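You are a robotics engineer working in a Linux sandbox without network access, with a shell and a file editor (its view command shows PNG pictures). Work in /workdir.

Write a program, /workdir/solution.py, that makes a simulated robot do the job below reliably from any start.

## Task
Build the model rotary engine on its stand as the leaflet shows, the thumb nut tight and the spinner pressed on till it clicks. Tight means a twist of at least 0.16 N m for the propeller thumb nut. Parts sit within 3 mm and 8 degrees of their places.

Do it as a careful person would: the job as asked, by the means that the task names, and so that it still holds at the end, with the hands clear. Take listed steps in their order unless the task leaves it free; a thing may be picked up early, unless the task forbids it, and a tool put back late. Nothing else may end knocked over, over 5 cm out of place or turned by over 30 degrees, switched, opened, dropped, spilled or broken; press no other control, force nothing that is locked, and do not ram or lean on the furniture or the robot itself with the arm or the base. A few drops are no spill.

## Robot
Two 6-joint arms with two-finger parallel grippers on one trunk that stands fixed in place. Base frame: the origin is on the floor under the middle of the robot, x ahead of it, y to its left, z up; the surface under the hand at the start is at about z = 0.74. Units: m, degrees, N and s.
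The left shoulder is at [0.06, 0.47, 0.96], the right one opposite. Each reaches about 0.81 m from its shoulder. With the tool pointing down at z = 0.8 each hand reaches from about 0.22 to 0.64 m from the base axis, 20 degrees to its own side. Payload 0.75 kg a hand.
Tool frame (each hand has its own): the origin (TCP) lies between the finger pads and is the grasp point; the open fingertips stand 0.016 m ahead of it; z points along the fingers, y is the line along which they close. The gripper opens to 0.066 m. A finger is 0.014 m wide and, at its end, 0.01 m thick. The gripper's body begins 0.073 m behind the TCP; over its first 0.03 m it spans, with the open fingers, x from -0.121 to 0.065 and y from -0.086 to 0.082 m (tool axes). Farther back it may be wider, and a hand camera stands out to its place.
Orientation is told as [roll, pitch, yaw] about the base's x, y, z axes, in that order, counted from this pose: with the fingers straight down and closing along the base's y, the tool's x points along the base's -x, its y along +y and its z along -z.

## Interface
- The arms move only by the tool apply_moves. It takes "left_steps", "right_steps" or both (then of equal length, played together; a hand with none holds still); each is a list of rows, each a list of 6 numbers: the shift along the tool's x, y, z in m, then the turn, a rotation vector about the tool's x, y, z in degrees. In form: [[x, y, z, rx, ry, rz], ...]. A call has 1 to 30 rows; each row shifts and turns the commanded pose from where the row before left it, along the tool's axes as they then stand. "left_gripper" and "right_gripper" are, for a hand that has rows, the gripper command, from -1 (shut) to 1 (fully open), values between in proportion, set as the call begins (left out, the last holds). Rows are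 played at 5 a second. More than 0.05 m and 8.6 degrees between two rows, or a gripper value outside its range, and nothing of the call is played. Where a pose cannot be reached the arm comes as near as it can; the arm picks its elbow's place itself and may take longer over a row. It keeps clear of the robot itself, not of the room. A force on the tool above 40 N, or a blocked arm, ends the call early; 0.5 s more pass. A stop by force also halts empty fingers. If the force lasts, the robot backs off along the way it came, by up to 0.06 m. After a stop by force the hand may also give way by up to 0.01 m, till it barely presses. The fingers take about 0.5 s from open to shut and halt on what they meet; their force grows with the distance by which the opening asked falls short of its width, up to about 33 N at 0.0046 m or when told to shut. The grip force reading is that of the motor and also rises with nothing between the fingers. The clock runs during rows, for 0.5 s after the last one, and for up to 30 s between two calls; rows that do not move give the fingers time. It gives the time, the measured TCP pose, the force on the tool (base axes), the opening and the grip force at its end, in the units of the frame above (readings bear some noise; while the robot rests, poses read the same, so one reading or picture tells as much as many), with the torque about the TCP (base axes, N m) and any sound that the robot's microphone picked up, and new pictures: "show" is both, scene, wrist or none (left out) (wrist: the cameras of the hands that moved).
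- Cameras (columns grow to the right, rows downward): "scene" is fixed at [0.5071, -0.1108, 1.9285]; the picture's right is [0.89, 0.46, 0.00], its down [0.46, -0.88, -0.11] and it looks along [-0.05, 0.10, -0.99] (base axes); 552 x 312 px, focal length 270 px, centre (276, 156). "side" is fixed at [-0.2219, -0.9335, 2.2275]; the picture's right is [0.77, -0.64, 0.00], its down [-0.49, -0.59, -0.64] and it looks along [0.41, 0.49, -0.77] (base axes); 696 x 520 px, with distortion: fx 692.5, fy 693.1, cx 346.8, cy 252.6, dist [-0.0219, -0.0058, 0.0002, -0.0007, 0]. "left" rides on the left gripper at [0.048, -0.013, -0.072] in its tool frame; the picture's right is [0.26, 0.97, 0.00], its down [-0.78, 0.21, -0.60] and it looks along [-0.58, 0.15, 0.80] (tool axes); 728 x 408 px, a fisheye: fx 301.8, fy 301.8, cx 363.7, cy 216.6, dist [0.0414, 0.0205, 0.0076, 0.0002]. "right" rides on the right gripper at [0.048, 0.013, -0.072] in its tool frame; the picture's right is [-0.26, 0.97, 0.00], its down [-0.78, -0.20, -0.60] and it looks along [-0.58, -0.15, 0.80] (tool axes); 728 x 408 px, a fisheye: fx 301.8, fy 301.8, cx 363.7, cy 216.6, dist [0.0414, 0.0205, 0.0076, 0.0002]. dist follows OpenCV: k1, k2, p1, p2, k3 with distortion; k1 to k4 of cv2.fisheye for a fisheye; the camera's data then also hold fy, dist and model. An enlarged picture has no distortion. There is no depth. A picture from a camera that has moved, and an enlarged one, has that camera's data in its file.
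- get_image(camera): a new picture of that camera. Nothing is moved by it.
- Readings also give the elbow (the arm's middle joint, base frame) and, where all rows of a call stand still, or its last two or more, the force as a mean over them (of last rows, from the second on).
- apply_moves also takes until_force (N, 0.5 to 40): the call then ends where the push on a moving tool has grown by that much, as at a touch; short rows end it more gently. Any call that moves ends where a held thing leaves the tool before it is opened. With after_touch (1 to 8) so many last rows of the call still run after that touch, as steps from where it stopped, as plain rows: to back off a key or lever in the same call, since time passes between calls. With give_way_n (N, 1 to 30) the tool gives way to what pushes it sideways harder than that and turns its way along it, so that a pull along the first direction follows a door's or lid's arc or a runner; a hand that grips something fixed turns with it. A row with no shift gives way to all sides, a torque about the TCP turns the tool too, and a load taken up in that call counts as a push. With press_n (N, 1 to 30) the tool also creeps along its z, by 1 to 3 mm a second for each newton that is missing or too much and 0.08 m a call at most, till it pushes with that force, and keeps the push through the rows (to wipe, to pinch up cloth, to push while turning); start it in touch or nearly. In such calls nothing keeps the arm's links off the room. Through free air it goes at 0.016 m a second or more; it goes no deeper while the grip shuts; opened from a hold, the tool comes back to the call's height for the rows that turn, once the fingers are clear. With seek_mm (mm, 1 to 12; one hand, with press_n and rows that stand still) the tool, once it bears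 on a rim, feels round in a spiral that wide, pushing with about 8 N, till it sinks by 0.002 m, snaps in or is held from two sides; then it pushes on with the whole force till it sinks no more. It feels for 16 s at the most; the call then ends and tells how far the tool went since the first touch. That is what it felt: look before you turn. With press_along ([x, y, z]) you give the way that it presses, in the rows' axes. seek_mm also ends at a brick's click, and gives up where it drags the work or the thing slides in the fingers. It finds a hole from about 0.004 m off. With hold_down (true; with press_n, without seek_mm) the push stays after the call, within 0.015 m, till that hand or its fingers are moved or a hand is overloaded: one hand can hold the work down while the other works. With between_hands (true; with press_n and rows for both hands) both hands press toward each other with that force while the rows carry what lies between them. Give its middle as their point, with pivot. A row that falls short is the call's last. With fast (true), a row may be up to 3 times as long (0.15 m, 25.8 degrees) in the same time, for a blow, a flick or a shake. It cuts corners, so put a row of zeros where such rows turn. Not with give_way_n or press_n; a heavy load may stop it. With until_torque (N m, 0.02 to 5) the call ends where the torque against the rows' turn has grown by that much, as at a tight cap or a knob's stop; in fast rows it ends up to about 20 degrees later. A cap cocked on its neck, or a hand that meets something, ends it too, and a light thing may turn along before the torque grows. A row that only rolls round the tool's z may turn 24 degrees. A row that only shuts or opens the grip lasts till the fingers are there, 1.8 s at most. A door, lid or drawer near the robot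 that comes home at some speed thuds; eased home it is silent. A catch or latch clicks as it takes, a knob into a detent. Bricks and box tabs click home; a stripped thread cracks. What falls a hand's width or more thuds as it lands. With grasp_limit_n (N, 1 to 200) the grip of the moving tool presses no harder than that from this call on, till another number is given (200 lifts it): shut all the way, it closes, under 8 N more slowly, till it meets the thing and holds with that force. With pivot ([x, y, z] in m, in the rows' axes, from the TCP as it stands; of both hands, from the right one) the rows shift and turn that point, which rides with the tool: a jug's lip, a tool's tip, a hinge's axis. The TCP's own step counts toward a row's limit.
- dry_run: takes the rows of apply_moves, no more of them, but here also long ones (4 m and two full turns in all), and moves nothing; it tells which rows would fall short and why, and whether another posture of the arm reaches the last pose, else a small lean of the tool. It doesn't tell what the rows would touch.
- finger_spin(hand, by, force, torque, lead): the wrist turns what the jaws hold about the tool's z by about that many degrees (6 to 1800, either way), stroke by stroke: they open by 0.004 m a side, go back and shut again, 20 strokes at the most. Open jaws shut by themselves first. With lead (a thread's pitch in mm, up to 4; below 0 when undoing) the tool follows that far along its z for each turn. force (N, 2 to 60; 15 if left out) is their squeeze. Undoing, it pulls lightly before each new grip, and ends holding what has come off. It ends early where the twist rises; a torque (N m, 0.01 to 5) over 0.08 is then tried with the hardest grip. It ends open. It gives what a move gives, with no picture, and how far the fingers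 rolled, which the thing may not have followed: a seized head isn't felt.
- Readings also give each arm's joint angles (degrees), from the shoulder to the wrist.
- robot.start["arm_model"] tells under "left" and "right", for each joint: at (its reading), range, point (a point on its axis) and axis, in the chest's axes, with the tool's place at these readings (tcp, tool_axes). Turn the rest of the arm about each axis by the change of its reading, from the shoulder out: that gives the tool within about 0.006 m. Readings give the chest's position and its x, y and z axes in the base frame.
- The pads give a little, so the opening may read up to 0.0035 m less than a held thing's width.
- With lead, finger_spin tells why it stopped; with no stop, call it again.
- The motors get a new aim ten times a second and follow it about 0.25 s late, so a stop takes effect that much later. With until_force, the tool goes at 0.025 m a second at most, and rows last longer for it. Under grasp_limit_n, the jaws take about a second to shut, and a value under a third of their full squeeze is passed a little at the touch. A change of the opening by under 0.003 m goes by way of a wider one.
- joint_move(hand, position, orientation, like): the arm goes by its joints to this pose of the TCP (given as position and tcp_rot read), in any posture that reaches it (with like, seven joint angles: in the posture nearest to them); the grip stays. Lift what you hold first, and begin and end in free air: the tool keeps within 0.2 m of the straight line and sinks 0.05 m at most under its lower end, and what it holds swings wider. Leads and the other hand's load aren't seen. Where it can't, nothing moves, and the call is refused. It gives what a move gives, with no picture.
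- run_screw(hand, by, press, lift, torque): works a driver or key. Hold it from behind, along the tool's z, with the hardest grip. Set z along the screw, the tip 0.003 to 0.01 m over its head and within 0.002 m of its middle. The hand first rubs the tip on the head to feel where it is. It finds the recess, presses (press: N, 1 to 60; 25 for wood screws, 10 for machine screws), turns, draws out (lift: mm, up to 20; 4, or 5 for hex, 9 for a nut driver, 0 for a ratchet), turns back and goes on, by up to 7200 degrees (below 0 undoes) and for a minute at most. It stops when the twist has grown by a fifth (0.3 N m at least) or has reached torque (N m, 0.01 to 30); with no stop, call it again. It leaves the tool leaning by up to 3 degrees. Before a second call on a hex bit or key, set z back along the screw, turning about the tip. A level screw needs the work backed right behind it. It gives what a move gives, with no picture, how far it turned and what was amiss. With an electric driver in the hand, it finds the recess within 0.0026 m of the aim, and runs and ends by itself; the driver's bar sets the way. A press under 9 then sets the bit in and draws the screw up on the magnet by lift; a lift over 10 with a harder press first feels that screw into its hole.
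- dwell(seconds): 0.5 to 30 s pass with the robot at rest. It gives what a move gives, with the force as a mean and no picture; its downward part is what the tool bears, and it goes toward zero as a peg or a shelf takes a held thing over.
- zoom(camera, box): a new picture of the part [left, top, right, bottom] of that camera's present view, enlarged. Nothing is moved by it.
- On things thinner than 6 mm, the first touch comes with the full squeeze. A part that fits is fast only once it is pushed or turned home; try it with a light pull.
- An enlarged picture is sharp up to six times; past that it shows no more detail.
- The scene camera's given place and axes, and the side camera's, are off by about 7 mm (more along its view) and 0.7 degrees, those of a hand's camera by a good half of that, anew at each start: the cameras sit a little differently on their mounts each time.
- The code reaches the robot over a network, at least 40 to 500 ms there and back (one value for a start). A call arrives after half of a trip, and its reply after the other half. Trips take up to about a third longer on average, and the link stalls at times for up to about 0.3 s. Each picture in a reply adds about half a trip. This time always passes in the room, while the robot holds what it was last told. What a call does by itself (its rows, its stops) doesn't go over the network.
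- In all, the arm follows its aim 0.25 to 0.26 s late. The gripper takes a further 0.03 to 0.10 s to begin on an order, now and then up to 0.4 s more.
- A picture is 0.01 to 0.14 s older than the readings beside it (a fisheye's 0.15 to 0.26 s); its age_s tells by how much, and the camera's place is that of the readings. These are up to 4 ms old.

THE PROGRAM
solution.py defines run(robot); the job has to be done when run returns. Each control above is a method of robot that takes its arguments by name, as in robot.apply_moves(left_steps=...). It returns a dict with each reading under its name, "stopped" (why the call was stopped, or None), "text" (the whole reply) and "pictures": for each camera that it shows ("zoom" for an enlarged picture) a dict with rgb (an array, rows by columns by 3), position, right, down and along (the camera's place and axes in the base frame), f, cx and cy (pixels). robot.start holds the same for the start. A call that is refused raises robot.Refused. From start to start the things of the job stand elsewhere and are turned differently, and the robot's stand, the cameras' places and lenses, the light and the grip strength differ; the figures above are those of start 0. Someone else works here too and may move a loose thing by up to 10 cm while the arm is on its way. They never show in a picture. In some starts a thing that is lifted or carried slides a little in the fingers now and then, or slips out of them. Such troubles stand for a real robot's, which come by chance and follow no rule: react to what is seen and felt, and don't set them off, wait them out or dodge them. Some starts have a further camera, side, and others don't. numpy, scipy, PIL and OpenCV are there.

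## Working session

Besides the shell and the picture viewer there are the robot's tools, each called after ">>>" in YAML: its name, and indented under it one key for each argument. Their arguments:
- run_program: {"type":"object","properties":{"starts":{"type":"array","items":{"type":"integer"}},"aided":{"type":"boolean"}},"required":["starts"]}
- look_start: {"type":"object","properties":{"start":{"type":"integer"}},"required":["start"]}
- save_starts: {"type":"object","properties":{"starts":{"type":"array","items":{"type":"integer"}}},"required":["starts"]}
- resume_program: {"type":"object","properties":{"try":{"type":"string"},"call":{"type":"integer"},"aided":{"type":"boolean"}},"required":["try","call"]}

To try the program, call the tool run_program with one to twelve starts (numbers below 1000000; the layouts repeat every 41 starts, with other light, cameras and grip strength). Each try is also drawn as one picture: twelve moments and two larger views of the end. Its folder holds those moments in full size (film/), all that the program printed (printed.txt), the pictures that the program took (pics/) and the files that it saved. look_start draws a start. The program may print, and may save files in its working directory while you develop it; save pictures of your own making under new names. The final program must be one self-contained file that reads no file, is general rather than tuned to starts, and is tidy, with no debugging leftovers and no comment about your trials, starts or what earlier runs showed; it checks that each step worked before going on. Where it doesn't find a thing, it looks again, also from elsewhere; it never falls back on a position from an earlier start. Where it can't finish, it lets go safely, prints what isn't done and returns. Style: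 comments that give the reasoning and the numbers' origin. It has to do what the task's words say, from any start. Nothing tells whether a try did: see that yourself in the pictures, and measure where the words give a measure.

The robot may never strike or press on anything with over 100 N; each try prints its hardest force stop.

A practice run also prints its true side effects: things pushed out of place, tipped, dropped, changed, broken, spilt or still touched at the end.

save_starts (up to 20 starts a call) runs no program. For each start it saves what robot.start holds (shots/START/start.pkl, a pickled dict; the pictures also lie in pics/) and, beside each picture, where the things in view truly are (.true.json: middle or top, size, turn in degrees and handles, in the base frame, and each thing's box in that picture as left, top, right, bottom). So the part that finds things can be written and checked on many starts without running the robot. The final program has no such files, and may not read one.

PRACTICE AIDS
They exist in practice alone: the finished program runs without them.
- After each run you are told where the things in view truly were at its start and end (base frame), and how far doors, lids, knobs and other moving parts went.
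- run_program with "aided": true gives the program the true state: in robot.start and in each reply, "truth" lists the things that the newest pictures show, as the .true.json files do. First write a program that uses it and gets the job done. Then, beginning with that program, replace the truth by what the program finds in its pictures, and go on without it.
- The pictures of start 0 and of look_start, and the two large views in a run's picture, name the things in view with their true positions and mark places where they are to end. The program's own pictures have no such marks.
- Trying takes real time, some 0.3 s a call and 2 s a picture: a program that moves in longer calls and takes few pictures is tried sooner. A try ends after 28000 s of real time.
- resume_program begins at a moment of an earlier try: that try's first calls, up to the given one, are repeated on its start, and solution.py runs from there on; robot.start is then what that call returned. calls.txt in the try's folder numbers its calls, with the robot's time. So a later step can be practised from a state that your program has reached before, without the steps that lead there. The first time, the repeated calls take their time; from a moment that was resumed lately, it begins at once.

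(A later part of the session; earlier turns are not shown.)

```bash
cd /workdir && cat src/i_plan.py
```

```text
from h_bench import *

# ---------------------------------------------------------------- keeping clear, and choosing grasps

HAND_CLOUDS = {side: Shape().add(body).add(fingers_shape(FULL_OPENING)).cloud(10 * MM) for side, body in BODIES.items()}
FINGER_CORNERS = np.concatenate([solid[3] for solid in FINGER.solids])
BODY_CORNERS = {side: np.concatenate([solid[3] for solid in body.solids]) for side, body in BODIES.items()}


class Obstacles:
    """Points that an arm must keep clear of."""

    def __init__(self, arm, points):
        self.arm, self.points, self.tree = arm, points, cKDTree(points)

    def hand(self, T, opening):
        """The hand's clearance. Body and forearm are known less exactly than the fingers and get a margin."""
        local = apply(inv(T), self.points)
        local = local[np.all(np.abs(local - [-0.03, 0, -0.1]) < [0.125, 0.11, 0.15], 1)]
        folded = np.c_[local[:, 0], np.abs(local[:, 1]) - opening / 2, local[:, 2]]
        wrist = apply(T, -0.2 * Z)
        forearm = wrist + np.outer([0, 0.05, 0.1], unit(self.arm.shoulder + 0.25 * Z - wrist))
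        return min(FINGER.distances(folded).min(initial=0.03), BODIES[self.arm.side].distances(local).min(initial=0.03) - 3 * MM,
                   self.tree.query(forearm)[0].min() - 0.045)

    def approach(self, T, opening, back, rise=0.0):
        """The hand's least clearance on its way to a grasp and away from it, as far as that matters."""
        least = norm((apply(T, BODY_CORNERS[self.arm.side]) - self.arm.shoulder)[:, :2]).min() - 0.11      # to the arm's own foot
        shifts = [0 * Z] + [back + up * MM * way_out(T) for up in (0, 12, 30) if up or back.any()]
        for by in shifts + [share * rise * Z for share in (1 / 3, 2 / 3, 1) if rise]:
            if least > -2 * MM:
                least = min(least, self.hand(shifted(T, by), opening))
        return least

    def squeeze(self, kind, place, grasp):
        """A cost for passing within 12 mm, as the soft arm strays by some millimetres on its way down."""
        least = self.approach(place @ grasp, opening_for(kind, grasp), backing(kind, place, grasp))
        return max(12 * MM - least, 0) / (1.5 * MM) + 10 * (least < 0)


class Space(Obstacles):
    """All that an arm must keep clear of: the bench, the things on it, and maybe the other hand."""

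    def __init__(self, bench, arm, without=(), other=None, more=()):
        clouds = [thing.cloud() for thing in bench.things if thing not in without] + [bench.edge(), *more]
        super().__init__(arm, np.concatenate(clouds + ([apply(other.tool(), HAND_CLOUDS[other.side])] if other else [])))
        self.bench = bench

    def hand(self, T, opening):
        return min(super().hand(T, opening), self.bench.headroom(fingertips(T, opening)).min(),
                   self.bench.headroom(apply(T, BODY_CORNERS[self.arm.side])).min() - 6 * MM)

    def load(self, points):
        return min(self.tree.query(points, distance_upper_bound=0.05)[0].min(), self.bench.headroom(points).min())

    def route(self, goal, opening, load=None, margin=22 * MM):
        """Joint angles that swing the hand to a goal, lifted just enough over whatever stands between.

        load is the points of a held thing in the tool's frame.
        """
        arm = self.arm
        ends = arm.tool(), arm.tool(goal)
        count = int(max(2, norm(gap(*ends)[:3]) / (15 * MM), np.abs(goal - arm.q).max() / (4 * DEG)))
        shares = np.linspace(0, 1, count + 1)
        swing = [arm.q + (goal - arm.q) * share for share in shares]
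        poses = [arm.tool(q) for q in swing]
        heights, way = np.array([T[2, 3] for T in ends]), norm(gap(*ends)[:2])
        for T, share in zip(poses, shares):
            T[2, 3] = heights @ [1 - share, share]
            if load is not None:        # a part is carried low, so that it doesn't fall far if it slips
                T[2, 3] = min(T[2, 3], max(heights.min(), *(heights - 1.2 * way * np.array([share, 1 - share]))))

        def clearance(q):
            T = arm.tool(q)
            points = apply(T, TIP[None] if load is None else load)
            # Loose things may have been moved, so the route also stays above any of them, known or not.
            return min(self.hand(T, opening), self.load(points), points[:, 2].min() - 22 * MM)

        def lifted(i, lift):
            # What this much lift doesn't clear is the leaflet, so from there on the hand also draws back.
            return arm.toward(shifted(poses[i], min(lift, 0.22) * Z - max(lift - 0.22, 0) * X), swing[i])

        # Near its ends a route need be no clearer than they are.
        places = np.array([T[:3, 3] for T in poses])
        needed = np.min([np.full(count + 1, margin)] + [clearance(swing[i]) - 2 * MM + 0.7 * norm(places - places[i])
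                                                        for i in (0, -1)], 0)
        lifts, checked = np.zeros(count + 1), np.full(count + 1, -1.0)
        apart = np.abs(np.arange(count + 1) - np.arange(count + 1)[:, None])
        while np.any(lifts > checked + MM):
            for i in np.nonzero(lifts > checked + MM)[0]:
                while clearance(lifted(i, lifts[i])) < needed[i]:
                    lifts[i] += 15 * MM
                    if lifts[i] > 0.35:
                        raise Trouble('there is no free way for the %s hand' % arm.side)
                checked[i] = lifts[i]
            lifts = (lifts - 15 * MM * apart).max(1)
        # The arm trails its aim and cuts corners, so it rises a step early.
        lifts = np.maximum(lifts, (lifts - 15 * MM * np.maximum(apart - 1, 0)).max(1))
        rise, fall = ([lifted(i, lift) for lift in np.arange(0, lifts[i], 20 * MM)[1:]] for i in (0, count))
        if any(clearance(q) < min(needed[-1], 0) for q in fall):
            raise Trouble('there is no free way down for the %s hand' % arm.side)
        over = [lifted(i, lifts[i]) for i in range(count + 1)]
        return (rise + over[:1] * (2 if rise else 1) + over[1:-1][1::2 if load is None else 1]
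                + over[-1:] * (2 if fall else 1) + fall[::-1] + [goal])


def gripping(tip, axes):
    """The tool's pose with the middle of its fingertips at a point."""
    return pose(tip - axes @ TIP, axes)


def way_out(T):
    """The direction in which open fingers leave a thing: as near to straight up as their plane allows."""
    return unit(Z - T[:3, 1] * T[2, 1])


# Crankcase and cover are no narrower than the opening, so the pads' leading corners stop short of their middle.
CHORDS, CHORD = (CRANKCASE, COVER), 3.5 * MM
CYLINDER_LENGTH = 53.5 * MM      # from the flange to the head; the spark plug gives no hold
WIDTHS = {CYLINDER: 20.6 * MM, CRANKCASE: 64 * MM, COVER: 64 * MM}


def backing(kind, T, grasp):
    """At a chord the fingers have no room to spare, so they come down farther out, by this shift, and slide in."""
    return T[:3, :3] @ unit(apply(grasp, TIP) * [1, 1, 0]) * 9 * MM if kind in CHORDS else 0 * Z


def endwise(grasp):
    """Whether a grasp takes a cylinder by its two ends. Only so can it be rolled and set down flat."""
    return np.abs(grasp[..., 0, 1]) > 0.8


def width_of(kind):
    return WIDTHS.get(kind, 2 * kind.radius)


def opening_for(kind, grasp=np.eye(4)):
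    """How far the fingers open round a thing. A cylinder that lies askew to them takes more room."""
    if kind is CYLINDER:
        sine = min(abs(grasp[0, 1]), 0.9)
        return min((width_of(kind) + 18 * MM * sine) / np.sqrt(1 - sine ** 2) + 8 * MM, FULL_OPENING)
    return min(width_of(kind) + 11 * MM, FULL_OPENING)


@functools.cache
def grasps_of(kind):
    """All ways to hold a kind, as tool poses in its frame: before the fingers shut, and after. And their costs."""
    found = []
    if kind is CYLINDER:
        for along, depth, pitch, aside, flip in itertools.product((30, 40, 24), (5.5, 3), np.arange(-45, 46, 7.5),
                                                                  np.arange(-135, 136, 7.5), (0, np.pi)):
            R = turn(X * aside * DEG) @ turn(Y * pitch * DEG) @ HAND_DOWN @ turn(Z * flip)
            T, off = gripping((X * along + R[:, 2] * depth) * MM, R), wrap(aside, 45)
            if abs(off) < 20:       # the barrel has eight sides, and rolls till the pads lie on two of them
                found.append((T, spun(-X * off * DEG) @ T, (along != 30) + (depth < 5) + (pitch / 35) ** 2 + (off / 8) ** 2))
        for aside, pitch, quarter in itertools.product(np.arange(-180, 180, 7.5) * DEG, (0, -5, 5), (90 * DEG, -90 * DEG)):
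            R = turn(X * aside) @ turn(Y * pitch * DEG) @ HAND_DOWN @ turn(Z * quarter)
            T = gripping(X * CYLINDER_LENGTH / 2 + R[:, 2] * 6 * MM, R)
            found.append((T, T, 1 + abs(pitch) / 2))
        # At the limit of reach the hand has no choice of direction, and the closing fingers swing the cylinder round.
        for flat, skew, pitch, flip in itertools.product(np.arange(-135, 136, 45) * DEG, (-45, -37, -30, -22, -15, 15, 22, 30, 37, 45),
                                                         (-52, -45, -37, -30, 30, 37, 45, 52), (0, np.pi)):
            before, after = (turn(X * flat) @ turn(Z * angle * DEG) @ turn(Y * pitch * DEG) @ HAND_DOWN @ turn(Z * flip) for angle in (skew, 0))
            found.append((*(gripping((X * (29 + pitch / 10) + R[:, 2] * 5.5) * MM, R) for R in (before, after)),
                          8 + abs(skew) / 5 + (pitch / 35) ** 2))
    else:
        # The fingertips stay above spokes; beside the thin washer they go as low as its pedestal lets them.
        clear = {INTAKE: 7, PUSH_RODS: 4.5, WASHER: -1.8, NUT: 4.5}.get(kind, 1.5) * MM
        # Seen from a flat of the nine-sided parts, the flanks at the chord are within 10 degrees of parallel.
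        yaws = NINTHS + np.pi if kind in CHORDS else np.arange(0, 360, 10) * DEG
        yaws = yaws[np.abs(np.cos(yaws)) > 0.85] if kind is PROPELLER else yaws      # well clear of the blades
        below = -np.arange(6, 36, 3)[:, None] * MM * Z
        for yaw, pitch, flip, higher in itertools.product(yaws, np.arange(0, 51, 5) * DEG, (0, np.pi), (0, 2.7 * MM)):
            R = turn(Z * yaw) @ turn(-Y * pitch) @ HAND_DOWN @ turn(Z * flip)
            leading = PAD_WIDTH / 2 + TIP[0] * np.cos(flip)
            if kind is COVER and higher + PAD_WIDTH * np.sin(pitch) > 8.5 * MM:     # the leading corner would pass over it
                continue
            ahead = -CHORD - leading * np.cos(pitch) if kind in CHORDS else 6 * MM * np.sin(pitch)
            T = gripping(ahead * radial(yaw) + Z * (clear + higher + max(PAD_WIDTH - leading, TIP_WIDTH / 2) * np.sin(pitch)), R)
            # The hand's own camera should see the shaft past a pipe or a blade.
            hidden = kind.sketch.hides(below, apply(T, EYE), 3 * MM).mean() if kind in (INTAKE, PROPELLER) else 0
            found.append((T, T, (pitch / ((15 if kind is COVER else 45) * DEG)) ** 2 + 0.5 * (flip > 0) + 2 * (higher > 0) + hidden))
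    return tuple(map(np.array, zip(*found)))


class Goal:
    """Where a thing may be let go, what that choice costs, and from how high it comes down to there.

    seat is where it then comes to rest. A goal on the bench has the arm and grasp that are to take it on, if any.
    """

    def __init__(self, T, cost=0.0, rise=30 * MM, seat=None, on_bench=False, then=None):
        self.pose, self.cost, self.rise, self.seat = T, cost, rise, T if seat is None else seat
        self.on_bench, self.then = on_bench, then


Move = collections.namedtuple('Move', 'cost arm grasp goal')


def crossing(arm, poses):
    """A cost for a hand that leans toward the other arm, whose camera is to watch from there."""
    toward_other = unit((arm.shoulder * [1, -1, 1] - poses[..., :3, 3])[..., :2])
    return (np.maximum(-np.sum(poses[..., :2, 2] * toward_other, -1) - 0.1, 0) / 0.2) ** 2


def slant(poses):
    """A cost for a hand that leans over the bench, and most for fingers that close on a slant: the lower one has no room."""
    sine, upright = np.abs(poses[..., 2, 1]), -poses[..., 2, 2]
    return np.where((sine < 0.45) & (upright > 0.4), (sine / 0.25) ** 2 + 2 * (1 - upright), np.inf)


def fingertips(T, opening):
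    tips = FINGER_CORNERS + Y * opening / 2
    return apply(T, np.r_[tips, tips * [1, -1, 1]])


def choose(bench, arms, thing, goals, held=None, picking=True, limit=30.0, least=0.5 * MM):
    """The cheapest move of a thing to a goal with both ends in reach and clear; None if there is none.

    held is the grasp already made, if any; picking False leaves aside how the thing lies now;
    least is the clearance that the hand needs where it takes the thing.
    """
    kind = thing.kind
    open_grasps, grasps, costs = grasps_of(kind) if held is None else (held[None], held[None], np.zeros(1))
    if not picking and held is None:
        # It would come from the mat. There a cylinder has to be rolled first, and no fingertip reaches below a disc.
        costs = costs + (2 * np.abs(lean_of(grasps)) / (45 * DEG) if kind is CYLINDER
                         else [100 * (fingertips(grasp, 0)[:, 2].min() < 0.5 * MM) for grasp in grasps])
    if kind is CYLINDER and goals and not goals[0].on_bench:
        costs = np.where(np.abs(open_grasps[:, 0, 1]) > 0.2, np.inf, costs)     # only a square grasp serves for a slot
    picking, options = picking and held is None, []
    costs = costs + bench.whim * np.random.default_rng(bench.setbacks).random(len(costs))
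    for a, arm in enumerate(arms):
        first = costs + (arm.strain(thing.pose @ open_grasps) + slant(thing.pose @ open_grasps) if picking else 0)
        usable = np.nonzero(first < limit)[0]
        for m, goal in enumerate(goals):
            places = goal.pose @ grasps[usable]
            total = first[usable] + goal.cost + (slant(places) if goal.on_bench else crossing(arm, places))
            keep = total < limit
            places, total = places[keep], total[keep] + arm.strain(places[keep])
            places[:, 2, 3] += goal.rise
            total += arm.strain(places)
            options.append(np.c_[total, np.tile([a, m], (len(total), 1)), usable[keep]][total < limit])
    options = np.concatenate(options + [np.zeros((0, 4))])
    # Of the thing itself, only spokes and blades are in the hand's way.
    outer = thing.cloud()[(norm(kind.cloud[:, :2]) > kind.radius + 5 * MM) & (kind is not CYLINDER)]
    spaces, known = {arm: Space(bench, arm, [thing], more=[outer] * picking) for arm in bench.arms}, {}
    built = np.concatenate([part.cloud() for part in bench.things if part.placed] + [-Z[None]])
    model, finished = ({arm: Obstacles(arm, points) for arm in bench.arms} for points in (built, finished_model(bench)))

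    def room(arm, place, grasp, rise=0):
        T = place @ grasp
        key = arm, rise, tuple(np.round(T[:3].ravel(), 3))
        if key not in known:
            known[key] = spaces[arm].approach(T, opening_for(kind, grasp), backing(kind, place, grasp), rise)
        return known[key]

    @functools.cache
    def squeeze(arm, number):
        return model[arm].squeeze(kind, thing.pose, open_grasps[number])

    best = None
    for cost, *index in options[np.argsort(options[:, 0])]:
        if best and cost >= best.cost or len(known) > 3000:
            break
        arm, goal, number = arms[int(index[0])], copy.copy(goals[int(index[1])]), int(index[2])
        cost += squeeze(arm, number) if picking and not thing.placed else 0
        if (best and cost >= best.cost or picking and room(arm, thing.pose, open_grasps[number]) < least
                or goal.then and room(goal.then.arm, goal.seat, goal.then.grasp) < 0.5 * MM):
            continue
        if goal.on_bench:       # fingertips that reach below the thing must let it go a little above the mat
            fall = max(0.6 * MM - fingertips(goal.pose @ grasps[number], opening_for(kind, grasps[number]))[:, 2].min(), 0)
            goal.pose, cost = shifted(goal.pose, Z * fall), cost + fall / (2 * MM)
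        left = room(arm, goal.pose, grasps[number], goal.rise)
        if left > (0.3 * MM if held is None else -1.5 * MM):
            # The grasp will turn out a little otherwise than planned, so a close fit at the model costs more.
            cost += finished[arm].squeeze(kind, goal.pose, grasps[number]) if goal.on_bench else 1.5 * max(2.5 - left / MM, 0)
            cost += model[goal.then.arm].squeeze(kind, goal.seat, goal.then.grasp) if goal.then else 0
            if best is None or cost < best.cost:
                best = Move(cost, arm, open_grasps[number], goal)
    if best: log('  choose', kind.name, best.arm.side, 'cost %.1f' % best.cost, ('end ' * int(endwise(best.grasp)) + 'lean %.0f' % (lean_of(best.grasp) / DEG)) * (kind is CYLINDER), 'z', best.grasp[:3, 2], 'tip', np.round(apply(best.grasp, TIP) / MM), 'at', np.round(best.goal.pose[:3, 3] / MM), 'roll %.0f' % (roll_of(best.goal.pose) / DEG), len(known), level=1 + (not picking and held is None or limit == 8))  #dev
    return best


def roll_of(T):
    """How far a lying cylinder is rolled from having its post up."""
    return np.arctan2(T[..., 2, 1], T[..., 2, 2])


def spots(bench, thing, wanted=(), count=200):
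    """Goals on free parts of the mat, the cheaper the nearer they bring a thing to one of the moves wanted."""
    kind = thing.kind
    others = cKDTree(np.concatenate([other.cloud() for other in bench.things if other is not thing] + [bench.reserved])[:, :2])
    x, y = np.meshgrid(*[np.arange(0.025 - size, size - 0.02, 0.02) for size in MAT_SIZE / 2])
    places = bench.middle + np.c_[x.ravel(), y.ravel(), 0 * x.ravel()]
    # Spokes and blades may overhang the mat, but not the hub.
    hub = 28 * MM if kind is CYLINDER else kind.radius
    places = places[(others.query(places[:, :2])[0] > min(kind.radius, 20 * MM) + 15 * MM) & bench.on_mat(places, hub + 4 * MM)]
    outline = kind.cloud[np.unique(np.floor(kind.cloud[:, :2] / (6 * MM)), axis=0, return_index=True)[1]] - kind.middle
    poses, costs = [], []
    # A cylinder rests on any flat of its eight-sided barrel.
    for roll in np.arange(-90, 91, 45) * DEG if kind is CYLINDER else [0]:
        for yaw in np.arange(0, 360, 30 if kind.fold < 2 else 15) * DEG:
            R = turn(Z * yaw) @ turn(X * roll)
            points = places[:, None] + outline @ R.T + Z * (kind.height if kind is CYLINDER else kind.height / 2)
            room = others.query(points[..., :2], distance_upper_bound=0.04)[0].min(1).clip(0, 0.04)
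            free = (room > 8 * MM) & (bench.headroom(points + 10 * MM * (X + Z)).min(1) > 0) & ~bench.overshadowed(points, 8 * MM)
            for place, gap_left in zip(places[free], room[free]):
                poses.append(pose(place - R @ kind.middle + Z * (kind.height if kind is CYLINDER else kind.height / 2), R))
                costs.append(2 * (1 - gap_left / 0.04) ** 2 + 2 * norm(place - thing.middle))
    if not poses:
        return []
    poses, costs = np.array(poses), np.array(costs)
    direct = np.array([move.arm.strain(poses @ move.grasp) + slant(poses @ move.grasp) for move in wanted] or [0 * costs])
    onward = direct + np.array([[move.cost] for move in wanted] or 0)
    if wanted:
        # Where one step is not enough, the other hand's side needs another, and so does each 45 degrees of roll.
        onward = np.minimum(onward, [move.cost + 10 + 8 * (kind is CYLINDER) * np.abs(roll_of(poses) + lean_of(move.grasp)) / (45 * DEG)
                                     + 10 * np.maximum(norm((poses[:, :3, 3] - move.arm.shoulder)[:, :2]) - 0.5, 0) for move in wanted])
    costs = costs + onward.min(0)
    # Each roll and each stretch of the mat keeps its share, since the cheapest may be out of the first arm's reach.
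    groups = np.round(roll_of(poses) / (45 * DEG)) * 100 + np.floor((poses[:, 1, 3] - bench.middle[1]) / 0.11)
    rank = np.zeros(len(poses))
    for group in np.unique(groups):
        members = np.nonzero(groups == group)[0]
        rank[members[np.argsort(costs[members])]] = np.arange(len(members))
    goals = []
    for i in np.argsort(costs + 1.5 * rank)[:count]:
        next_move = np.argmin(onward[:, i])
        then = wanted[next_move] if wanted and direct[next_move, i] < 10 else None
        goals.append(Goal(poses[i], costs[i], 25 * MM, on_bench=True, then=then))
    return goals


def lean_of(grasp):
    """How far a grasp is rolled about a cylinder's axis."""
    return np.arctan2(grasp[..., 1, 2], -grasp[..., 2, 2])


def seats_on_shaft(bench, kind):
    """The places of a disc. Where the hand would meet the shaft, it may slide the last bit by itself."""
    goals = []
    for yaw in NINTHS[::3] if kind.fold == 3 else np.arange(0, 360, 10) * DEG:
        seat = bench.stand.pose @ pose(Z * kind.seat, turn(Z * yaw))
        # The propeller's blades should not hang over what is still to be fetched.
        places = np.abs([apply(inv(seat), thing.middle)[:2] for thing in bench.loose() if thing.kind is not PROPELLER] or [[1, 1]])
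        shade = 60 * np.maximum(0.11 - norm(np.maximum(places - [0.13, 0], 0)).min(), 0) * (kind is PROPELLER)
        for slide in np.array([0, 4, 8, 16, 28]) * MM:
            if slide < 5 * MM or kind.seat + slide < (ROD_TOP - 15) * MM:
                goals.append(Goal(shifted(seat, Z * slide), shade + slide / (5 * MM), (SHAFT_TOP + 12) * MM - kind.seat - slide, seat))
    return goals


def slot_pose(crankcase, slot):
    """A cylinder's place: its flange in the middle of the slot's play, and on the slot's floor."""
    return crankcase @ spun(Z * NINTHS[slot]) @ pose(np.array([25.05, 0, 12]) * MM)


def finished_model(bench):
    """Points on the model as it will stand, up to the push rods; the propeller is turned out of the way."""
    stand = bench.stand.pose
    seats = {kind: stand @ pose(Z * kind.seat) for kind in (INTAKE, CRANKCASE, PUSH_RODS)}
    parts = [(STAND, stand), *seats.items()] + [(CYLINDER, slot_pose(seats[CRANKCASE], slot)) for slot in range(9)]
    return np.concatenate([apply(T, kind.cloud[::2]) for kind, T in parts])


def shut_in(bench, arms, thing):
    """Whether the finished model would leave the hands only much worse ways to take a thing than they have now."""
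    bare = copy.copy(bench)
    bare.things = [bench.stand]
    open_grasps, _, costs = grasps_of(thing.kind)
    poses, first = thing.pose @ open_grasps, None
    spaces = [(Space(bare, arm), Obstacles(arm, finished_model(bench))) for arm in arms]
    costs = np.array([costs + arm.strain(poses) + slant(poses) for arm in arms])
    for a, number in zip(*np.unravel_index(np.argsort(costs, None)[:600], costs.shape)):
        grasp, cost, (now, later) = open_grasps[number], costs[a, number], spaces[a]
        if not np.isfinite(cost) or first is not None and cost > first + 5:
            break
        if now.approach(poses[number], opening_for(thing.kind, grasp), backing(thing.kind, thing.pose, grasp)) > 0.5 * MM:
            first = cost if first is None else first
            if cost + later.squeeze(thing.kind, thing.pose, grasp) < first + 5:
                return False
    return first is not None


def slot_goal(crankcase, slot):
    return Goal(slot_pose(crankcase.pose, slot), 0, 24 * MM)


def slot_order(bench, arms, crankcase):
    """The order in which to fill the slots: a hand that must lean sideways needs the slot on that side still empty."""
    model, spare = [thing for thing in bench.things if thing.placed], Thing(CYLINDER, pose(Z), None)

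    @functools.cache
    def cost(slot, before, after):
        if not (before and after) and cost(slot, True, True) < 1.5:
            return cost(slot, True, True)
        trial = copy.copy(bench)
        trial.things = model + [Thing(CYLINDER, slot_pose(crankcase.pose, (slot + step) % 9), None)
                                for step, filled in ((-1, before), (1, after), (-2, before), (2, after)) if filled]
        move = choose(trial, arms, spare, [slot_goal(crankcase, slot)], picking=False)
        return move.cost if move else 100

    # later[i] says that slot i comes after slot i - 1; round the circle they can't all agree.
    later = min((later for later in itertools.product((False, True), repeat=9) if 0 < sum(later) < 9),
                key=lambda later: sum(cost(i, later[i], not later[(i + 1) % 9]) for i in range(9)))
    order = []
    while len(order) < 9:
        ready = [i for i in range(9) if i not in order and (not later[i] or (i - 1) % 9 in order)
                 and (later[(i + 1) % 9] or (i + 1) % 9 in order)]
        order.append(max(ready, key=lambda i: cost(i, True, True)))
    log('slots', [(i, round(heading(slot_pose(crankcase.pose, i)) / DEG), round(cost(i, later[i], not later[(i + 1) % 9]), 1)) for i in order])  #dev
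    return order
```

```bash
cd /workdir && cat src/j_hands.py
```

```text
from i_plan import *

# ---------------------------------------------------------------- looking round, and handling one thing


def extent(thing, margin, whole=False):
    """Points round the part of a thing that matters in a close picture."""
    if whole or thing.kind is CYLINDER:
        points = thing.cloud()[::7]
    else:
        points = apply(thing.pose, thing.kind.radius * radial(np.arange(16) * np.pi / 8) + np.arange(16)[:, None] % 2 * Z * thing.kind.height)
    return (points[:, None] + margin * np.r_[np.eye(3), -np.eye(3)]).reshape(-1, 3)


def spine(arm, q):
    """Points along an arm from its tool to its elbow."""
    here, _, joints = arm.true_chain(q)
    return np.r_[np.linspace(here[:3, 3], joints[4], 4), np.linspace(joints[4], joints[2], 4)]


class Hands:
    """Both arms at the bench. One thing is held at a time; grip is its pose in the holder's tool frame."""

    def __init__(self, robot):
        self.robot, self.sounds = robot, []
        self.arms = [Arm(robot, side, pose(Z * MAT_HEIGHT), self.sounds) for side in ('right', 'left')]
        self.bench = self.holder = self.held = self.grip = None
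        self.guide = None       # the pose in which the held thing sits on a shaft or in a slot, while it does

    def other(self, arm):
        return self.arms[arm is self.arms[0]]

    @property
    def stand(self):
        return self.bench.stand

    @staticmethod
    def parking(arm):
        return hand_down([0.3, np.sign(arm.shoulder[1]) * 0.47, 0.25])

    # ---- the first look round

    def survey(self):
        """Looks over the mat with each hand's camera in turn. The same pictures teach each arm its errors."""
        for arm in self.arms:
            arm.jump(arm.solve(self.parking(arm)))
        middle = None
        for _ in range(3):
            if middle is None:
                cameras = [name for name in ('scene', 'side') if name in self.robot.start['pictures']]
                middle = find_mat([self.robot.get_image(camera=name)['pictures'][name] for name in cameras])
        if middle is None:
            raise Trouble('the mat is not to be seen')
        views, stands = [], []
        for arm in self.arms:
            way, own = np.sign(arm.shoulder[1]), []
            # Swinging the hand between pictures tells the camera's seat from the joints' offsets.
            for x, y, swing in ((-1, 2, 40), (-1, 1, -70), (-1, 0, 0), (1, 0, 30), (1, 1, -40), (1, 2, 70)):
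                arm.follow(arm.line(arm.looking(middle + [0.1 * x, 0.19 * y * way, 0], 0.36, -way * swing * DEG)), learn=True, still=3)
                own.append(wide_view(arm))
                arm.sight(own[-1])
            arm.follow(arm.line(self.parking(arm)))
            if len(arm.sightings) < 4:
                raise Trouble('the %s camera does not show the grid' % arm.side)
            arm.calibrate()
            for view in own:
                arm.place(view)
            stands += Bench(middle).search(own, [STAND])
            views += own
        if len(stands) < 2:
            raise Trouble('the stand is not to be seen')
        # Each arm knows its place only up to whole squares; the stand ties the two together.
        self.arms[1].shift_frame(np.round((stands[0].middle - stands[1].middle) / GRID) * GRID * [1, 1, 0])
        for view in views:
            self.arms[view.side == 'left'].place(view)
            view.__dict__.pop('fingers', None)
        self.bench = Bench(middle, self.arms)
        self.bench.measure(views)
        self.bench.search(views)
        if not self.bench.all(STAND):
            raise Trouble('the stand is not to be seen')
        self.stand.placed = True
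        for view in views: show('survey', view)  #dev
        for t in self.bench.things: log(t.kind.name, t.pose[:3, 3] / MM, 'yaw %.0f tilt %.0f merit %.2f' % (heading(t.pose) / DEG, t.tilt / DEG, t.merit), level=1)  #dev

    def survey_twice(self):
        """A look round that fails is begun anew, once, with the arms' errors forgotten."""
        try:
            self.survey()
        except Trouble:
            for arm in self.arms:
                arm.errors, arm.sightings, arm.calibrated = 0 * arm.errors, [], False
            self.survey()

    # ---- moving about

    def go(self, arm, T, opening=None):
        """Takes a hand to a pose in free air, after sending the other one aside if it is in the way."""
        goal, other = arm.solve(T, 0), self.other(arm)
        if goal is None:
            raise Trouble('a place is out of the %s arm\'s reach' % arm.side)
        swept = np.concatenate([spine(arm, q) for q in np.linspace(arm.q, goal, 8)])
        if (norm(swept[:, None] - spine(other, other.q)).min() < 0.19 and other is not self.holder
                and norm(gap(other.tool(), self.parking(other))[:3]) > 0.05):
            self.travel(other, other.solve(self.parking(other)))
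        self.travel(arm, goal, opening)

    def travel(self, arm, goal, opening=None):
        loaded = arm is self.holder
        space = Space(self.bench, arm, [self.held], self.other(arm))
        path = space.route(goal, max(arm.opening, opening or 0), apply(self.grip, self.held.kind.cloud[::3]) if loaded else None)
        arm.follow(path, learn=True, opening=opening, still=2)
        self.check(arm)
        if np.abs(arm.q - goal).max() > 3 * DEG:        # a joint's limit on the way has reset the commanded pose
            log('  astray', (arm.q - goal) / DEG)  #dev
            arm.jump(goal)
            self.check(arm)

    def slipped(self):
        return self.holder.opening < width_of(self.held.kind) - 12 * MM

    def check(self, arm):
        if arm is self.holder and self.slipped():
            raise Trouble('the %s slipped out of the fingers' % self.held.kind.name)
        if arm.stopped:
            raise Trouble('the %s arm was stopped: %s' % (arm.side, arm.stopped))

    def shift(self, arm, by, **options):
        """A straight move nearby."""
        T = shifted(arm.tool(), by)
        arm.follow(arm.line(T, 10 * MM) or [arm.toward(T, arm.q)], **options)
        self.check(arm)

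    def take_bearings(self, arm):
        """Sights the mat's grid from the present posture, since an arm's errors change with its posture."""
        grid = self.bench.middle + np.stack(np.meshgrid(*[np.arange(-size, size, 0.02) for size in MAT_SIZE / 2], 0), -1).reshape(-1, 3)
        local = apply(inv(arm.tool()), grid)
        seen = apply(inv(arm.camera()), grid)
        pixels, size = to_pixels(arm.lens, seen), np.array(arm.lens['rgb'].shape[1::-1])
        clear = (np.all((pixels > 0) & (pixels < size), 1) & (unit(seen)[:, 2] > 0.5)
                 & ~fingers_shape(arm.opening).hides(local, arm.camera_seat()[:3, 3]))
        if clear.sum() > 30:
            middle = np.clip(np.average(pixels[clear], 0, norm(seen[clear]) ** -3), 140, size - 140)
            view, before = arm.zoom([*(middle - 140), *(middle + 140)]), arm.tool()
            ok = arm.sight(view)
            log('  bearings', arm.side, ok, gap(before, arm.tool()) / U, gap(arm.camera(), arm.sightings[-1][1]) / U, level=1); show('bearings', view)  #dev

    def face(self, arm, point, distance, lean=0.0, aside=0.0):
        """Turns a camera onto a point, from farther off where the hand would come too near to something."""
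        space = Space(self.bench, arm, [self.held])
        for more in (0, 0.04, 0.08, 0.13):
            T = arm.looking(point, distance + more, 0, lean, aside)
            if T is not None and space.hand(T, FULL_OPENING) > 20 * MM:
                if norm(gap(arm.tool(), T)) > 0.03:
                    self.go(arm, T, FULL_OPENING)
                return True
        return False

    def watch(self, worker, points, poses, load=None):
        """Sets the other hand's camera where it sees some points past the working hand, at the first of its poses.

        It keeps clear of that hand in all of them. Each camera tells least along its own line of sight,
        so the two best look square to each other. load is the held thing's shape, if that may hide the points.
        """
        arm, middle = self.other(worker), points.mean(0)
        screen = self.bench.model(self.stand).add(fingers_shape(worker.opening), poses[0]).add(BODIES[worker.side], poses[0])
        if load:
            screen.add(load, poses[0] @ self.grip)
        own = unit(((poses[0] @ worker.seat)[:3, 3] - middle)[:2])
        space = Space(self.bench, arm, [self.held], more=[apply(T, HAND_CLOUDS[worker.side]) for T in [worker.tool(), *poses]])
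        spines = np.concatenate([spine(worker, worker.rough(T)) for T in poses])
        options = [arm.looking(middle, distance, 0, lean * DEG, aside * DEG) for distance in (0.22, 0.28, 0.36, 0.46)
                   for lean in (35, 50, 60, 70) for aside in (-40, -20, 0, 20, 40)]
        options = [T for T in options if T is not None]
        sight = unit(apply(inv(arm.tool()), middle) - arm.seat[:3, 3])
        options += [arm.tool()] * int(sight @ unit([0, 0, 0.085] - arm.seat[:3, 3]) > np.cos(12 * DEG))

        def cost(T):
            eye = (T @ arm.seat)[:3, 3]
            return (5 * screen.hides(points, eye, 0.0).mean() + 3 * (unit((eye - middle)[:2]) @ own) ** 2 + 5 * norm(eye - middle)
                    + 2 * unit(eye - middle)[2] ** 2 + 0.2 * min(arm.strain(T), 5) + 0.5 * (norm(gap(arm.tool(), T)) > 0.01))

        for T in sorted(options, key=cost):
            if space.hand(T, FULL_OPENING) > 25 * MM and norm(spine(arm, arm.rough(T))[:, None] - spines).min() > 0.16:
                eye = (T @ arm.seat)[:3, 3]; log('  watch', unit(eye - middle), '%.2f' % norm(eye - middle), 'own', own, 'hidden %.2f' % screen.hides(points, eye, 0.0).mean(), level=1)  #dev
                if norm(gap(arm.tool(), T)) > 0.01:
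                    self.travel(arm, arm.solve(T, 0), FULL_OPENING)
                return

    # ---- one thing

    def nearest(self, point):
        return min(self.arms, key=lambda arm: norm((point - arm.shoulder)[:2]))

    def inspect(self, thing):
        """Measures a loose thing from two sides. Returns it, or None if it is no longer there."""
        kind, views, arm, model, before = thing.kind, [], self.nearest(thing.middle), self.bench.model(), thing
        distance = 0.3 if kind is PROPELLER else 0.2

        @functools.cache
        def hidden(aside):      # by the model
            T = arm.looking(thing.middle, distance, 0, 8 * DEG, aside * DEG)
            return 1 if T is None else model.hides(thing.cloud()[::9], (T @ arm.seat)[:3, 3], 3 * MM).mean()

        for aside in min(((-18, 18), (-30, 0), (0, 30), (-45, -18), (18, 45)), key=lambda pair: round(5 * sum(map(hidden, pair)))):
            if self.face(arm, thing.middle, distance, 8 * DEG, aside * DEG):
                self.take_bearings(arm)
                views.append(arm.zoom_on(extent(thing, 25 * MM, kind is PROPELLER)))
        for view in views:
            arm.place(view)
        views = [view.without(model, np.eye(4)) for view in views]
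        self.bench.things.remove(thing)
        found = self.bench.search(views, [kind]) if views else []
        for view in views: show('inspect', view, *found)  #dev
        if not found:
            return None
        thing = min(found, key=lambda new: norm(new.middle - thing.middle))
        if kind is CYLINDER:
            exact = fit_cylinder(views, [thing.pose] + [before.pose] * int(norm(before.middle - thing.middle) < 15 * MM), True)
            thing.pose, thing.spread = exact.pose, exact.spread
        self.bench.search(views, [PEDESTAL, PEG])
        log(' inspect', kind.name, thing.pose[:3, 3] / MM, 'z', thing.pose[:3, 2], 'merit %.2f' % thing.merit)  #dev
        return thing

    def scan(self, kind, points, distance, afresh=False):
        """Looks at places on the bench from above till one more of a kind turns up.

        afresh, it forgets all loose things, in case one of them was mistaken, and takes stock from all the pictures.
        """
        views = []
        for point in points:
            arm = self.nearest(point)
            if self.face(arm, point, distance):
                view = wide_view(arm)
                arm.sight(view)
                views.append(view.without(self.bench.model(), np.eye(4)))
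                show('scan', views[-1])  #dev
                found = [] if afresh else self.bench.search(views[-3:], [kind])
                if found:
                    return found[0]
        if afresh:
            self.bench.things = [thing for thing in self.bench.things if thing.placed]
            self.bench.search(views)
            return next(iter(self.bench.loose(kind)), None)
        return None

    def look_for(self, kind, thing=None):
        """Finds a loose thing afresh: where it was last seen, then round that place, then all over the mat."""
        x, y = np.meshgrid([-0.1, 0.1], [-0.36, -0.18, 0, 0.18, 0.36])
        everywhere = self.bench.middle + np.c_[x.ravel(), y.ravel(), 0 * x.ravel()]
        last = self.bench.middle if thing is None else thing.middle * [1, 1, 0]
        thing = min(self.bench.loose(kind), key=lambda known: norm(known.middle - last) - (known is thing), default=None)
        last = last if thing is None else thing.middle * [1, 1, 0]
        near = [] if thing is None else last + 0.09 * np.r_[[0 * Z], radial(np.arange(4) * 90 * DEG)]
        for search in (([], 0), (near, 0.36), (sorted(everywhere, key=lambda p: norm(p - last)), 0.28), (everywhere, 0.36, True)):
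            thing = thing or self.scan(kind, *search)
            thing = thing and self.inspect(thing)
            if thing:
                return thing
        raise Trouble('the %s is nowhere to be seen' % kind.name)

    def grasp(self, arm, thing, grasp):
        kind, way, back = thing.kind, way_out(thing.pose @ grasp), backing(thing.kind, thing.pose, grasp)
        self.go(arm, shifted(thing.pose @ grasp, back + 35 * MM * way), opening_for(kind, grasp))
        self.take_bearings(arm)
        # A last look, with the camera of the hand that grasps: the errors of that arm then cancel.
        view, before = arm.zoom_on(extent(thing, 8 * MM)), thing.pose
        thing.spread = spread_of([1.5 * MM, 1.5 * MM, 0.5 * MM], np.array([0.5, 0.5, 1]) * DEG)
        share = thing.measure(view, 3 * MM)
        log(' before', gap(before, thing.pose) / U, 'share %.2f' % share, level=1)  #dev
        show('before', view, thing)  #dev
        if share < 0.25:
            raise Trouble('the %s has been moved' % kind.name)
        T = thing.pose @ grasp
        arm.settle(shifted(T, back + (kind.height + 12 * MM) * way), 0.8 * MM, 6 * MM)
        left = arm.sink(shifted(T, back), way=way)
        self.check(arm)
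        if left > (5 if kind is CYLINDER else 3) * MM:
            raise Trouble('the fingers do not get down beside the %s' % kind.name)
        if kind in CHORDS:
            for share in (0.6, 1):
                arm.creep(gap(arm.tool(), T)[:3] * [share, share, 0], learn=False)
                self.check(arm)
< truncated lines 284-330 >
...3 * MM, 1 * MM))]
        pad = apply(tool, TIP - 4 * MM * Z)
        if kind is CYLINDER and new:        # it rolls and swings till the pads lie on two of its flats
            seeds = [expected @ spun(X * angle * DEG) for angle in range(-30, 31, 5)]
            seeds.sort(key=lambda T: -self.held.seen(views, T, 1 * MM, CYLINDER_ENDS))
            fits += [fitted(T, (2 * MM, 1 * MM)) for T in seeds[:2]]
            skew = wrap(np.arctan2(*tool[1::-1, 1]) - heading(expected), 180 * DEG)
            swing = skew - np.sign(skew) * 90 * DEG
            if 10 * DEG < abs(swing) < 55 * DEG:
                seeds = [pose(pad, turn(Z * swing * share)) @ pose(-pad) @ expected @ pose(X * along * MM)
                         for share in np.arange(0.3, 1.1, 0.05) for along in (-4, -2, 0, 2, 4)]
                seeds.sort(key=lambda T: -self.held.seen(views, T, 1.5 * MM))
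                fits += [fitted(T, (3 * MM, 1 * MM)) for T in seeds[:4]]
        if max(fit.share for fit in fits) < 0.6:
            seeds = [pose(pad + tool[:3, :3] @ [x * MM, 0, z * MM], turn(tool[:3, 1] * angle * DEG)) @ pose(-pad) @ expected
                     for x in range(-9, 10, 3) for z in range(-6, 10, 3) for angle in range(-14, 15, 7)]
            seeds.sort(key=lambda T: -self.held.seen(views[-1:], T, 1.5 * MM))
            fits += [fitted(T, (3 * MM, 1 * MM)) for T in seeds[:4]]
        best = max(fits, key=lambda fit: fit.share)
        if best.share > 0.3:
            self.grip = inv(tool) @ best.pose
        log(' grip', gap(expected, best.pose) / U, np.array([fit.share for fit in fits]), 'opening %.1f' % (self.holder.opening / MM), 'lean %.0f' % (lean_of(inv(self.grip)) / DEG) if kind is CYLINDER else '', apply(inv(self.grip), TIP) / MM, level=1 - new)  #dev
        if new: show('grip', views[0], self.carried())  #dev
        return best.share > 0.3

    def relate(self, reference, focus, anchor):
        """Measures the held thing against a part of the model, with both hands' cameras. Says whether both showed.

        Each picture shows both, so the arms' errors cancel. The other hand's picture is first set right by the held thing.
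        """
        points = np.r_[extent(self.carried(), 10 * MM), focus]
        side, own = self.other(self.holder).zoom_on(points), self.holder.zoom_on(points)
        seen = self.find_grip([own])
        if self.align(side, self.carried(), self.held.middle):
            self.find_grip([own, side])
        views = [view.without(self.held.kind.sketch, self.carried().pose) for view in (own, side)]
        found = self.find_model(reference, views, focus.mean(0), anchor)
        for view in (side, own): show('relate', view, self.carried(), reference)  #dev
        return found and seen

    def align(self, view, thing, about, more=()):
        """Shifts a view till a thing in it lies at its known pose, and says whether that worked."""
        fit, hiding = Thing(thing.kind, thing.pose, None), self.occluders(view, thing) + list(more)
        fit.slide_to_fit([view], [hiding], np.array(square_to(unit(about - view.pose[:3, 3]))), 5 * MM)
        for reach in (1.2 * MM, 0.8 * MM):
            fit.spread = spread_of(2 * MM, (0.01 if thing.placed else 0.5) * DEG)
            share = fit.measure(view, reach, hiding, thing.kind.shape, about)
        log('  align', view.side, (fit.middle - thing.middle) / MM, 'share %.2f' % share, level=1)  #dev
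        if share > 0.35:
            view.pose = shifted(view.pose, thing.middle - fit.middle)
        view.doubt = spread_of(2 * MM * (share <= 0.35), 0)
        return share > 0.35

    def find_model(self, reference, views, about, anchor, reach=3 * MM):
        """Follows the model by one of its parts, for the stand is heavy but loose. Says whether that part showed.

        The search begins at the same anchor each time, so that one wrong fit can't lead on to a worse one.
        It reaches farther only after a poor fit, and then has to do clearly better.
        """
        others = [self.occluders(view, reference) for view in views]
        if reference.kind is STAND:     # seen sharply, the thread makes the shaft's outline jagged
            views = [view.coarser(about, 0.3 * MM) for view in views]

        def fitted(*reaches):
            trial = Thing(reference.kind, anchor, None)
            for distance in reaches:
                trial.slide_to_fit(views, others, np.array([X, Y]), distance, 0.1)
            for distance in (0.8 * MM, 0.6 * MM):
                trial.spread = spread_of(0.4 * MM, np.array([0.01, 0.01, 1]) * DEG)
                found = [trial.measure(view, distance, hiding, about=about) for view, hiding in zip(views, others)]
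            return trial, found

        if not views:
            return False
        fit, shares = fitted(reach)
        if np.mean(shares) < 0.5:
            wide = fitted(3.5 * reach, 2 * MM)
            fit, shares = wide if np.mean(wide[1]) > np.mean(shares) + 0.12 else (fit, shares)
        step, level = gap(reference.pose, fit.pose), reference.pose[2, 3] - 1 * MM
        log('  model', gap(anchor, fit.pose)[[0, 1, 2, 5]] / U[[0, 1, 2, 5]], np.array(shares), level=1)  #dev
        if max(shares) < 0.4:
            return False
        # The parts above turn with this one; it has some play on those below.
        turned = pose(reference.pose[:3, 3]) @ spun(Z * step[5]) @ pose(-reference.pose[:3, 3])
        for part in self.bench.things:
            if part.placed:
                part.pose = shifted(turned @ part.pose if part.pose[2, 3] > level else part.pose, step[:3] * [1, 1, 0])
        if self.held:       # the model's height is known, so a difference there is the arm's
            self.grip = inv(self.holder.tool()) @ shifted(self.carried().pose, -Z * step[2])
        return True

    def look_round(self, points):
        """Two pictures of some points of the model, slantwise and from different sides."""
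        views, arm = [], self.nearest(self.stand.middle)
        for aside in (-25 * DEG, 25 * DEG):
            if self.face(arm, points.mean(0), 0.27, 40 * DEG, aside):
                self.take_bearings(arm)
                views.append(arm.zoom_on(points))
        return views

    def find_stand(self):
        """Measures the stand anew with empty hands, and searches the mat for it if it has been moved far."""
        for far in (False, True):
            stand = self.stand
            if far:
                arm, views = self.nearest(stand.middle), []
                for aside in (-15 * DEG, 15 * DEG):
                    if self.face(arm, stand.middle, 0.45, 0, aside):
                        views.append(wide_view(arm))
                for moved in Bench(self.bench.middle).search(views, [STAND]):
                    turned = wrap(heading(moved.pose) - heading(stand.pose), 120 * DEG)
                    change = pose(moved.pose[:3, 3] * [1, 1, 0]) @ spun(Z * turned) @ pose(-stand.pose[:3, 3] * [1, 1, 0])
                    for part in self.bench.things:
                        part.pose = change @ part.pose if part.placed else part.pose
            views = self.look_round(np.r_[extent(stand, 10 * MM), [stand.middle + Z * SHAFT_TOP * MM]])
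            found = self.find_model(stand, views, stand.middle + 80 * MM * Z, stand.pose, 9 * MM)
            for view in views: show('stand', view, stand)  #dev
            if found:
                return
        raise Trouble('the stand is not to be seen')

    def let_go(self, T):
        """Opens, takes the hand clear, and notes the thing as lying at a pose."""
        arm, thing = self.holder, self.held
        back = backing(thing.kind, self.carried().pose, inv(self.grip))
        placed = self.guide is not None and self.carried().pose[2, 3] < self.guide[2, 3] - 6 * MM      # too deep to fall off
        arm.follow([arm.q], opening=opening_for(thing.kind, inv(self.grip)), still=3)
        thing.pose, thing.placed = T, placed
        self.holder = self.held = self.guide = None
        if thing.kind in CHORDS:
            self.shift(arm, back + 1 * MM * Z, still=1)
        self.shift(arm, 30 * MM * way_out(arm.tool()))

    def recover(self):
        """After a mishap: lifts the hands clear, and lays what is still held on the mat."""
        for arm in self.arms:
            arm.send([])
            if arm is self.holder and self.slipped():
                self.carried().pose[2, 3] = 0
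                self.holder = self.held = self.guide = None
            if arm is self.holder and self.guide is not None:
                clear = (SHAFT_TOP + 10) * MM if self.held.kind is not CYLINDER else CRANKCASE.seat + 45 * MM
                path = arm.line(self.tool_for(shifted(self.guide, Z * (clear - self.guide[2, 3]))), 6 * MM)
                arm.follow(path or [arm.q], still=2)
                self.guide = None
            lowest = (self.carried().cloud() if arm is self.holder else apply(arm.tool(), TIP[None]))[:, 2].min()
            near = norm((arm.tool()[:2, 3] - self.stand.pose[:2, 3])) < 0.12
            rise = min((SHAFT_TOP + 10 if near else 40) * MM - lowest, 60 * MM)
            if rise > 0:
                way = Z if arm is self.holder else way_out(arm.tool())
                arm.follow([arm.toward(shifted(arm.tool(), by * way), arm.q) for by in np.linspace(0, rise, 7)[1:]], still=2)
            arm.jump(arm.aim.clip(arm.low, arm.high))
        if self.holder:
            self.find_grip([self.holder.zoom_on(extent(self.carried(), 15 * MM))], True)
            self.put_down()

    def askew(self, goal):
        """A goal on the mat for a thing that sits crooked in the fingers: an upright hand lets go as it touches."""
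        kind = self.held.kind
        T = hand_down(0 * Z, heading(goal.seat) - heading(hand_down(0 * Z) @ self.grip)) @ self.grip
        by = (apply(goal.seat, kind.middle) - apply(T, kind.middle)) * [1, 1, 0] + Z * (0.5 * MM - apply(T, kind.cloud)[:, 2].min())
        return Goal(shifted(T, by), goal.cost, goal.rise, goal.seat, True)

    def put_down(self, wanted=()):
        """Lays the held thing on a free spot, from which one of the moves wanted is easy."""
        arm, thing = self.holder, self.carried()
        goals = spots(self.bench, thing, wanted)
        move = (choose(self.bench, [arm], thing, goals, inv(self.grip), limit=80)
                or choose(self.bench, [arm], thing, [self.askew(goal) for goal in goals], inv(self.grip), limit=80))
        if move is None:
            raise Trouble('there is no free spot for the %s' % thing.kind.name)
        self.go(arm, self.tool_for(shifted(move.goal.pose, 28 * MM * Z)))
        self.take_bearings(arm)
        self.find_grip([arm.zoom_on(extent(self.carried(), 12 * MM))])
        arm.settle(self.tool_for(shifted(move.goal.pose, 14 * MM * Z)), 2 * MM, 4 * MM, 2 * DEG)
        arm.sink(self.tool_for(move.goal.pose), 5 * MM, 0.3 * MM)
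        self.check(arm)
        log(' put down', gap(move.goal.seat, self.carried().pose) / U)  #dev
        self.let_go(move.goal.seat)

    def make_room(self, thing, depth=2):
        """Moves away a loose thing that keeps the hands from this one, or else this one itself."""
        bare = copy.copy(self.bench)
        bare.things = [other for other in self.bench.things if other is thing or other not in self.bench.loose()]
        goals = spots(self.bench, thing) if depth else []
        # If nothing else will do, the margin round the hand's body is used up.
        move = choose(bare, self.arms, thing, goals) or choose(bare, self.arms, thing, goals, limit=40, least=-2.5 * MM)
        if move is None:
            raise Trouble('no hand can take the %s as it lies' % thing.kind.name)
        T, opening = thing.pose @ move.grasp, opening_for(thing.kind, move.grasp)
        hand = apply(T, HAND_CLOUDS[move.arm.side])
        for other in self.bench.loose():
            bare.things = [other]
            if other is not thing and Space(bare, move.arm).approach(T, opening, backing(thing.kind, thing.pose, move.grasp)) < 0.5 * MM:
                self.bench.reserved = hand[hand[:, 2] < 40 * MM]
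                return self.move_aside(other, depth - 1)
        self.pick(move.arm, thing, move.grasp)
        self.put_down()

    def move_aside(self, thing, depth=2):
        """Lays a thing on a free spot, after whatever is in the way of that."""
        for _ in range(5):
            thing = self.look_for(thing.kind, thing)
            upper = depth and self.bench.lying_on(thing)
            move = None if upper else choose(self.bench, self.arms, thing, spots(self.bench, thing))
            if move:
                self.pick(move.arm, thing, move.grasp)
                return self.put_down()
            if upper:
                self.move_aside(upper, depth - 1)
            else:
                self.make_room(thing, depth)
        raise Trouble('the %s is in the way and stays hemmed in' % thing.kind.name)

    def clear_site(self):
        """Moves away what the model would overshadow. If that keeps failing, the building gets its chance without."""
        for _ in range(9 if self.bench.setbacks < 3 else 0):
            things = [thing for thing in self.bench.loose() if thing.kind not in (RING, INTAKE)
                      and (self.bench.overshadowed(thing.cloud()) or shut_in(self.bench, self.arms, thing))]
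            if not things:
                break
            self.move_aside(max(things, key=lambda thing: norm(thing.middle - self.stand.middle)))

    def fetch(self, kind, goals, thing=None):
        """Takes a thing in a grasp that reaches one of the goals, and returns that goal.

        Where no grasp serves both ends well, the thing is first laid elsewhere, or otherwise, on the mat.
        """
        for _ in range(8):
            thing = self.look_for(kind, thing)
            upper = self.bench.lying_on(thing)
            if upper:
                self.move_aside(upper)
                continue
            move, relay = choose(self.bench, self.arms, thing, goals), None
            wanted = functools.cache(lambda: [move for arm in self.arms
                                              if (move := choose(self.bench, [arm], thing, goals, picking=False))])
            if (move is None or move.cost > 6) and wanted():
                relay = choose(self.bench, self.arms, thing, spots(self.bench, thing, wanted()),
                               limit=move.cost - 3 if move else 60)
                relay = None if move and relay and relay.cost > move.cost - 3 else relay
            if not (move or relay):
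                self.make_room(thing)
                continue
            self.pick((relay or move).arm, thing, (relay or move).grasp)
            move = None if relay else choose(self.bench, [self.holder], thing, goals, inv(self.grip))
            if move:
                return move.goal
            self.bench.setbacks += not relay
            self.put_down(wanted())
        raise Trouble('no grasp brings the %s to its place' % kind.name)
```

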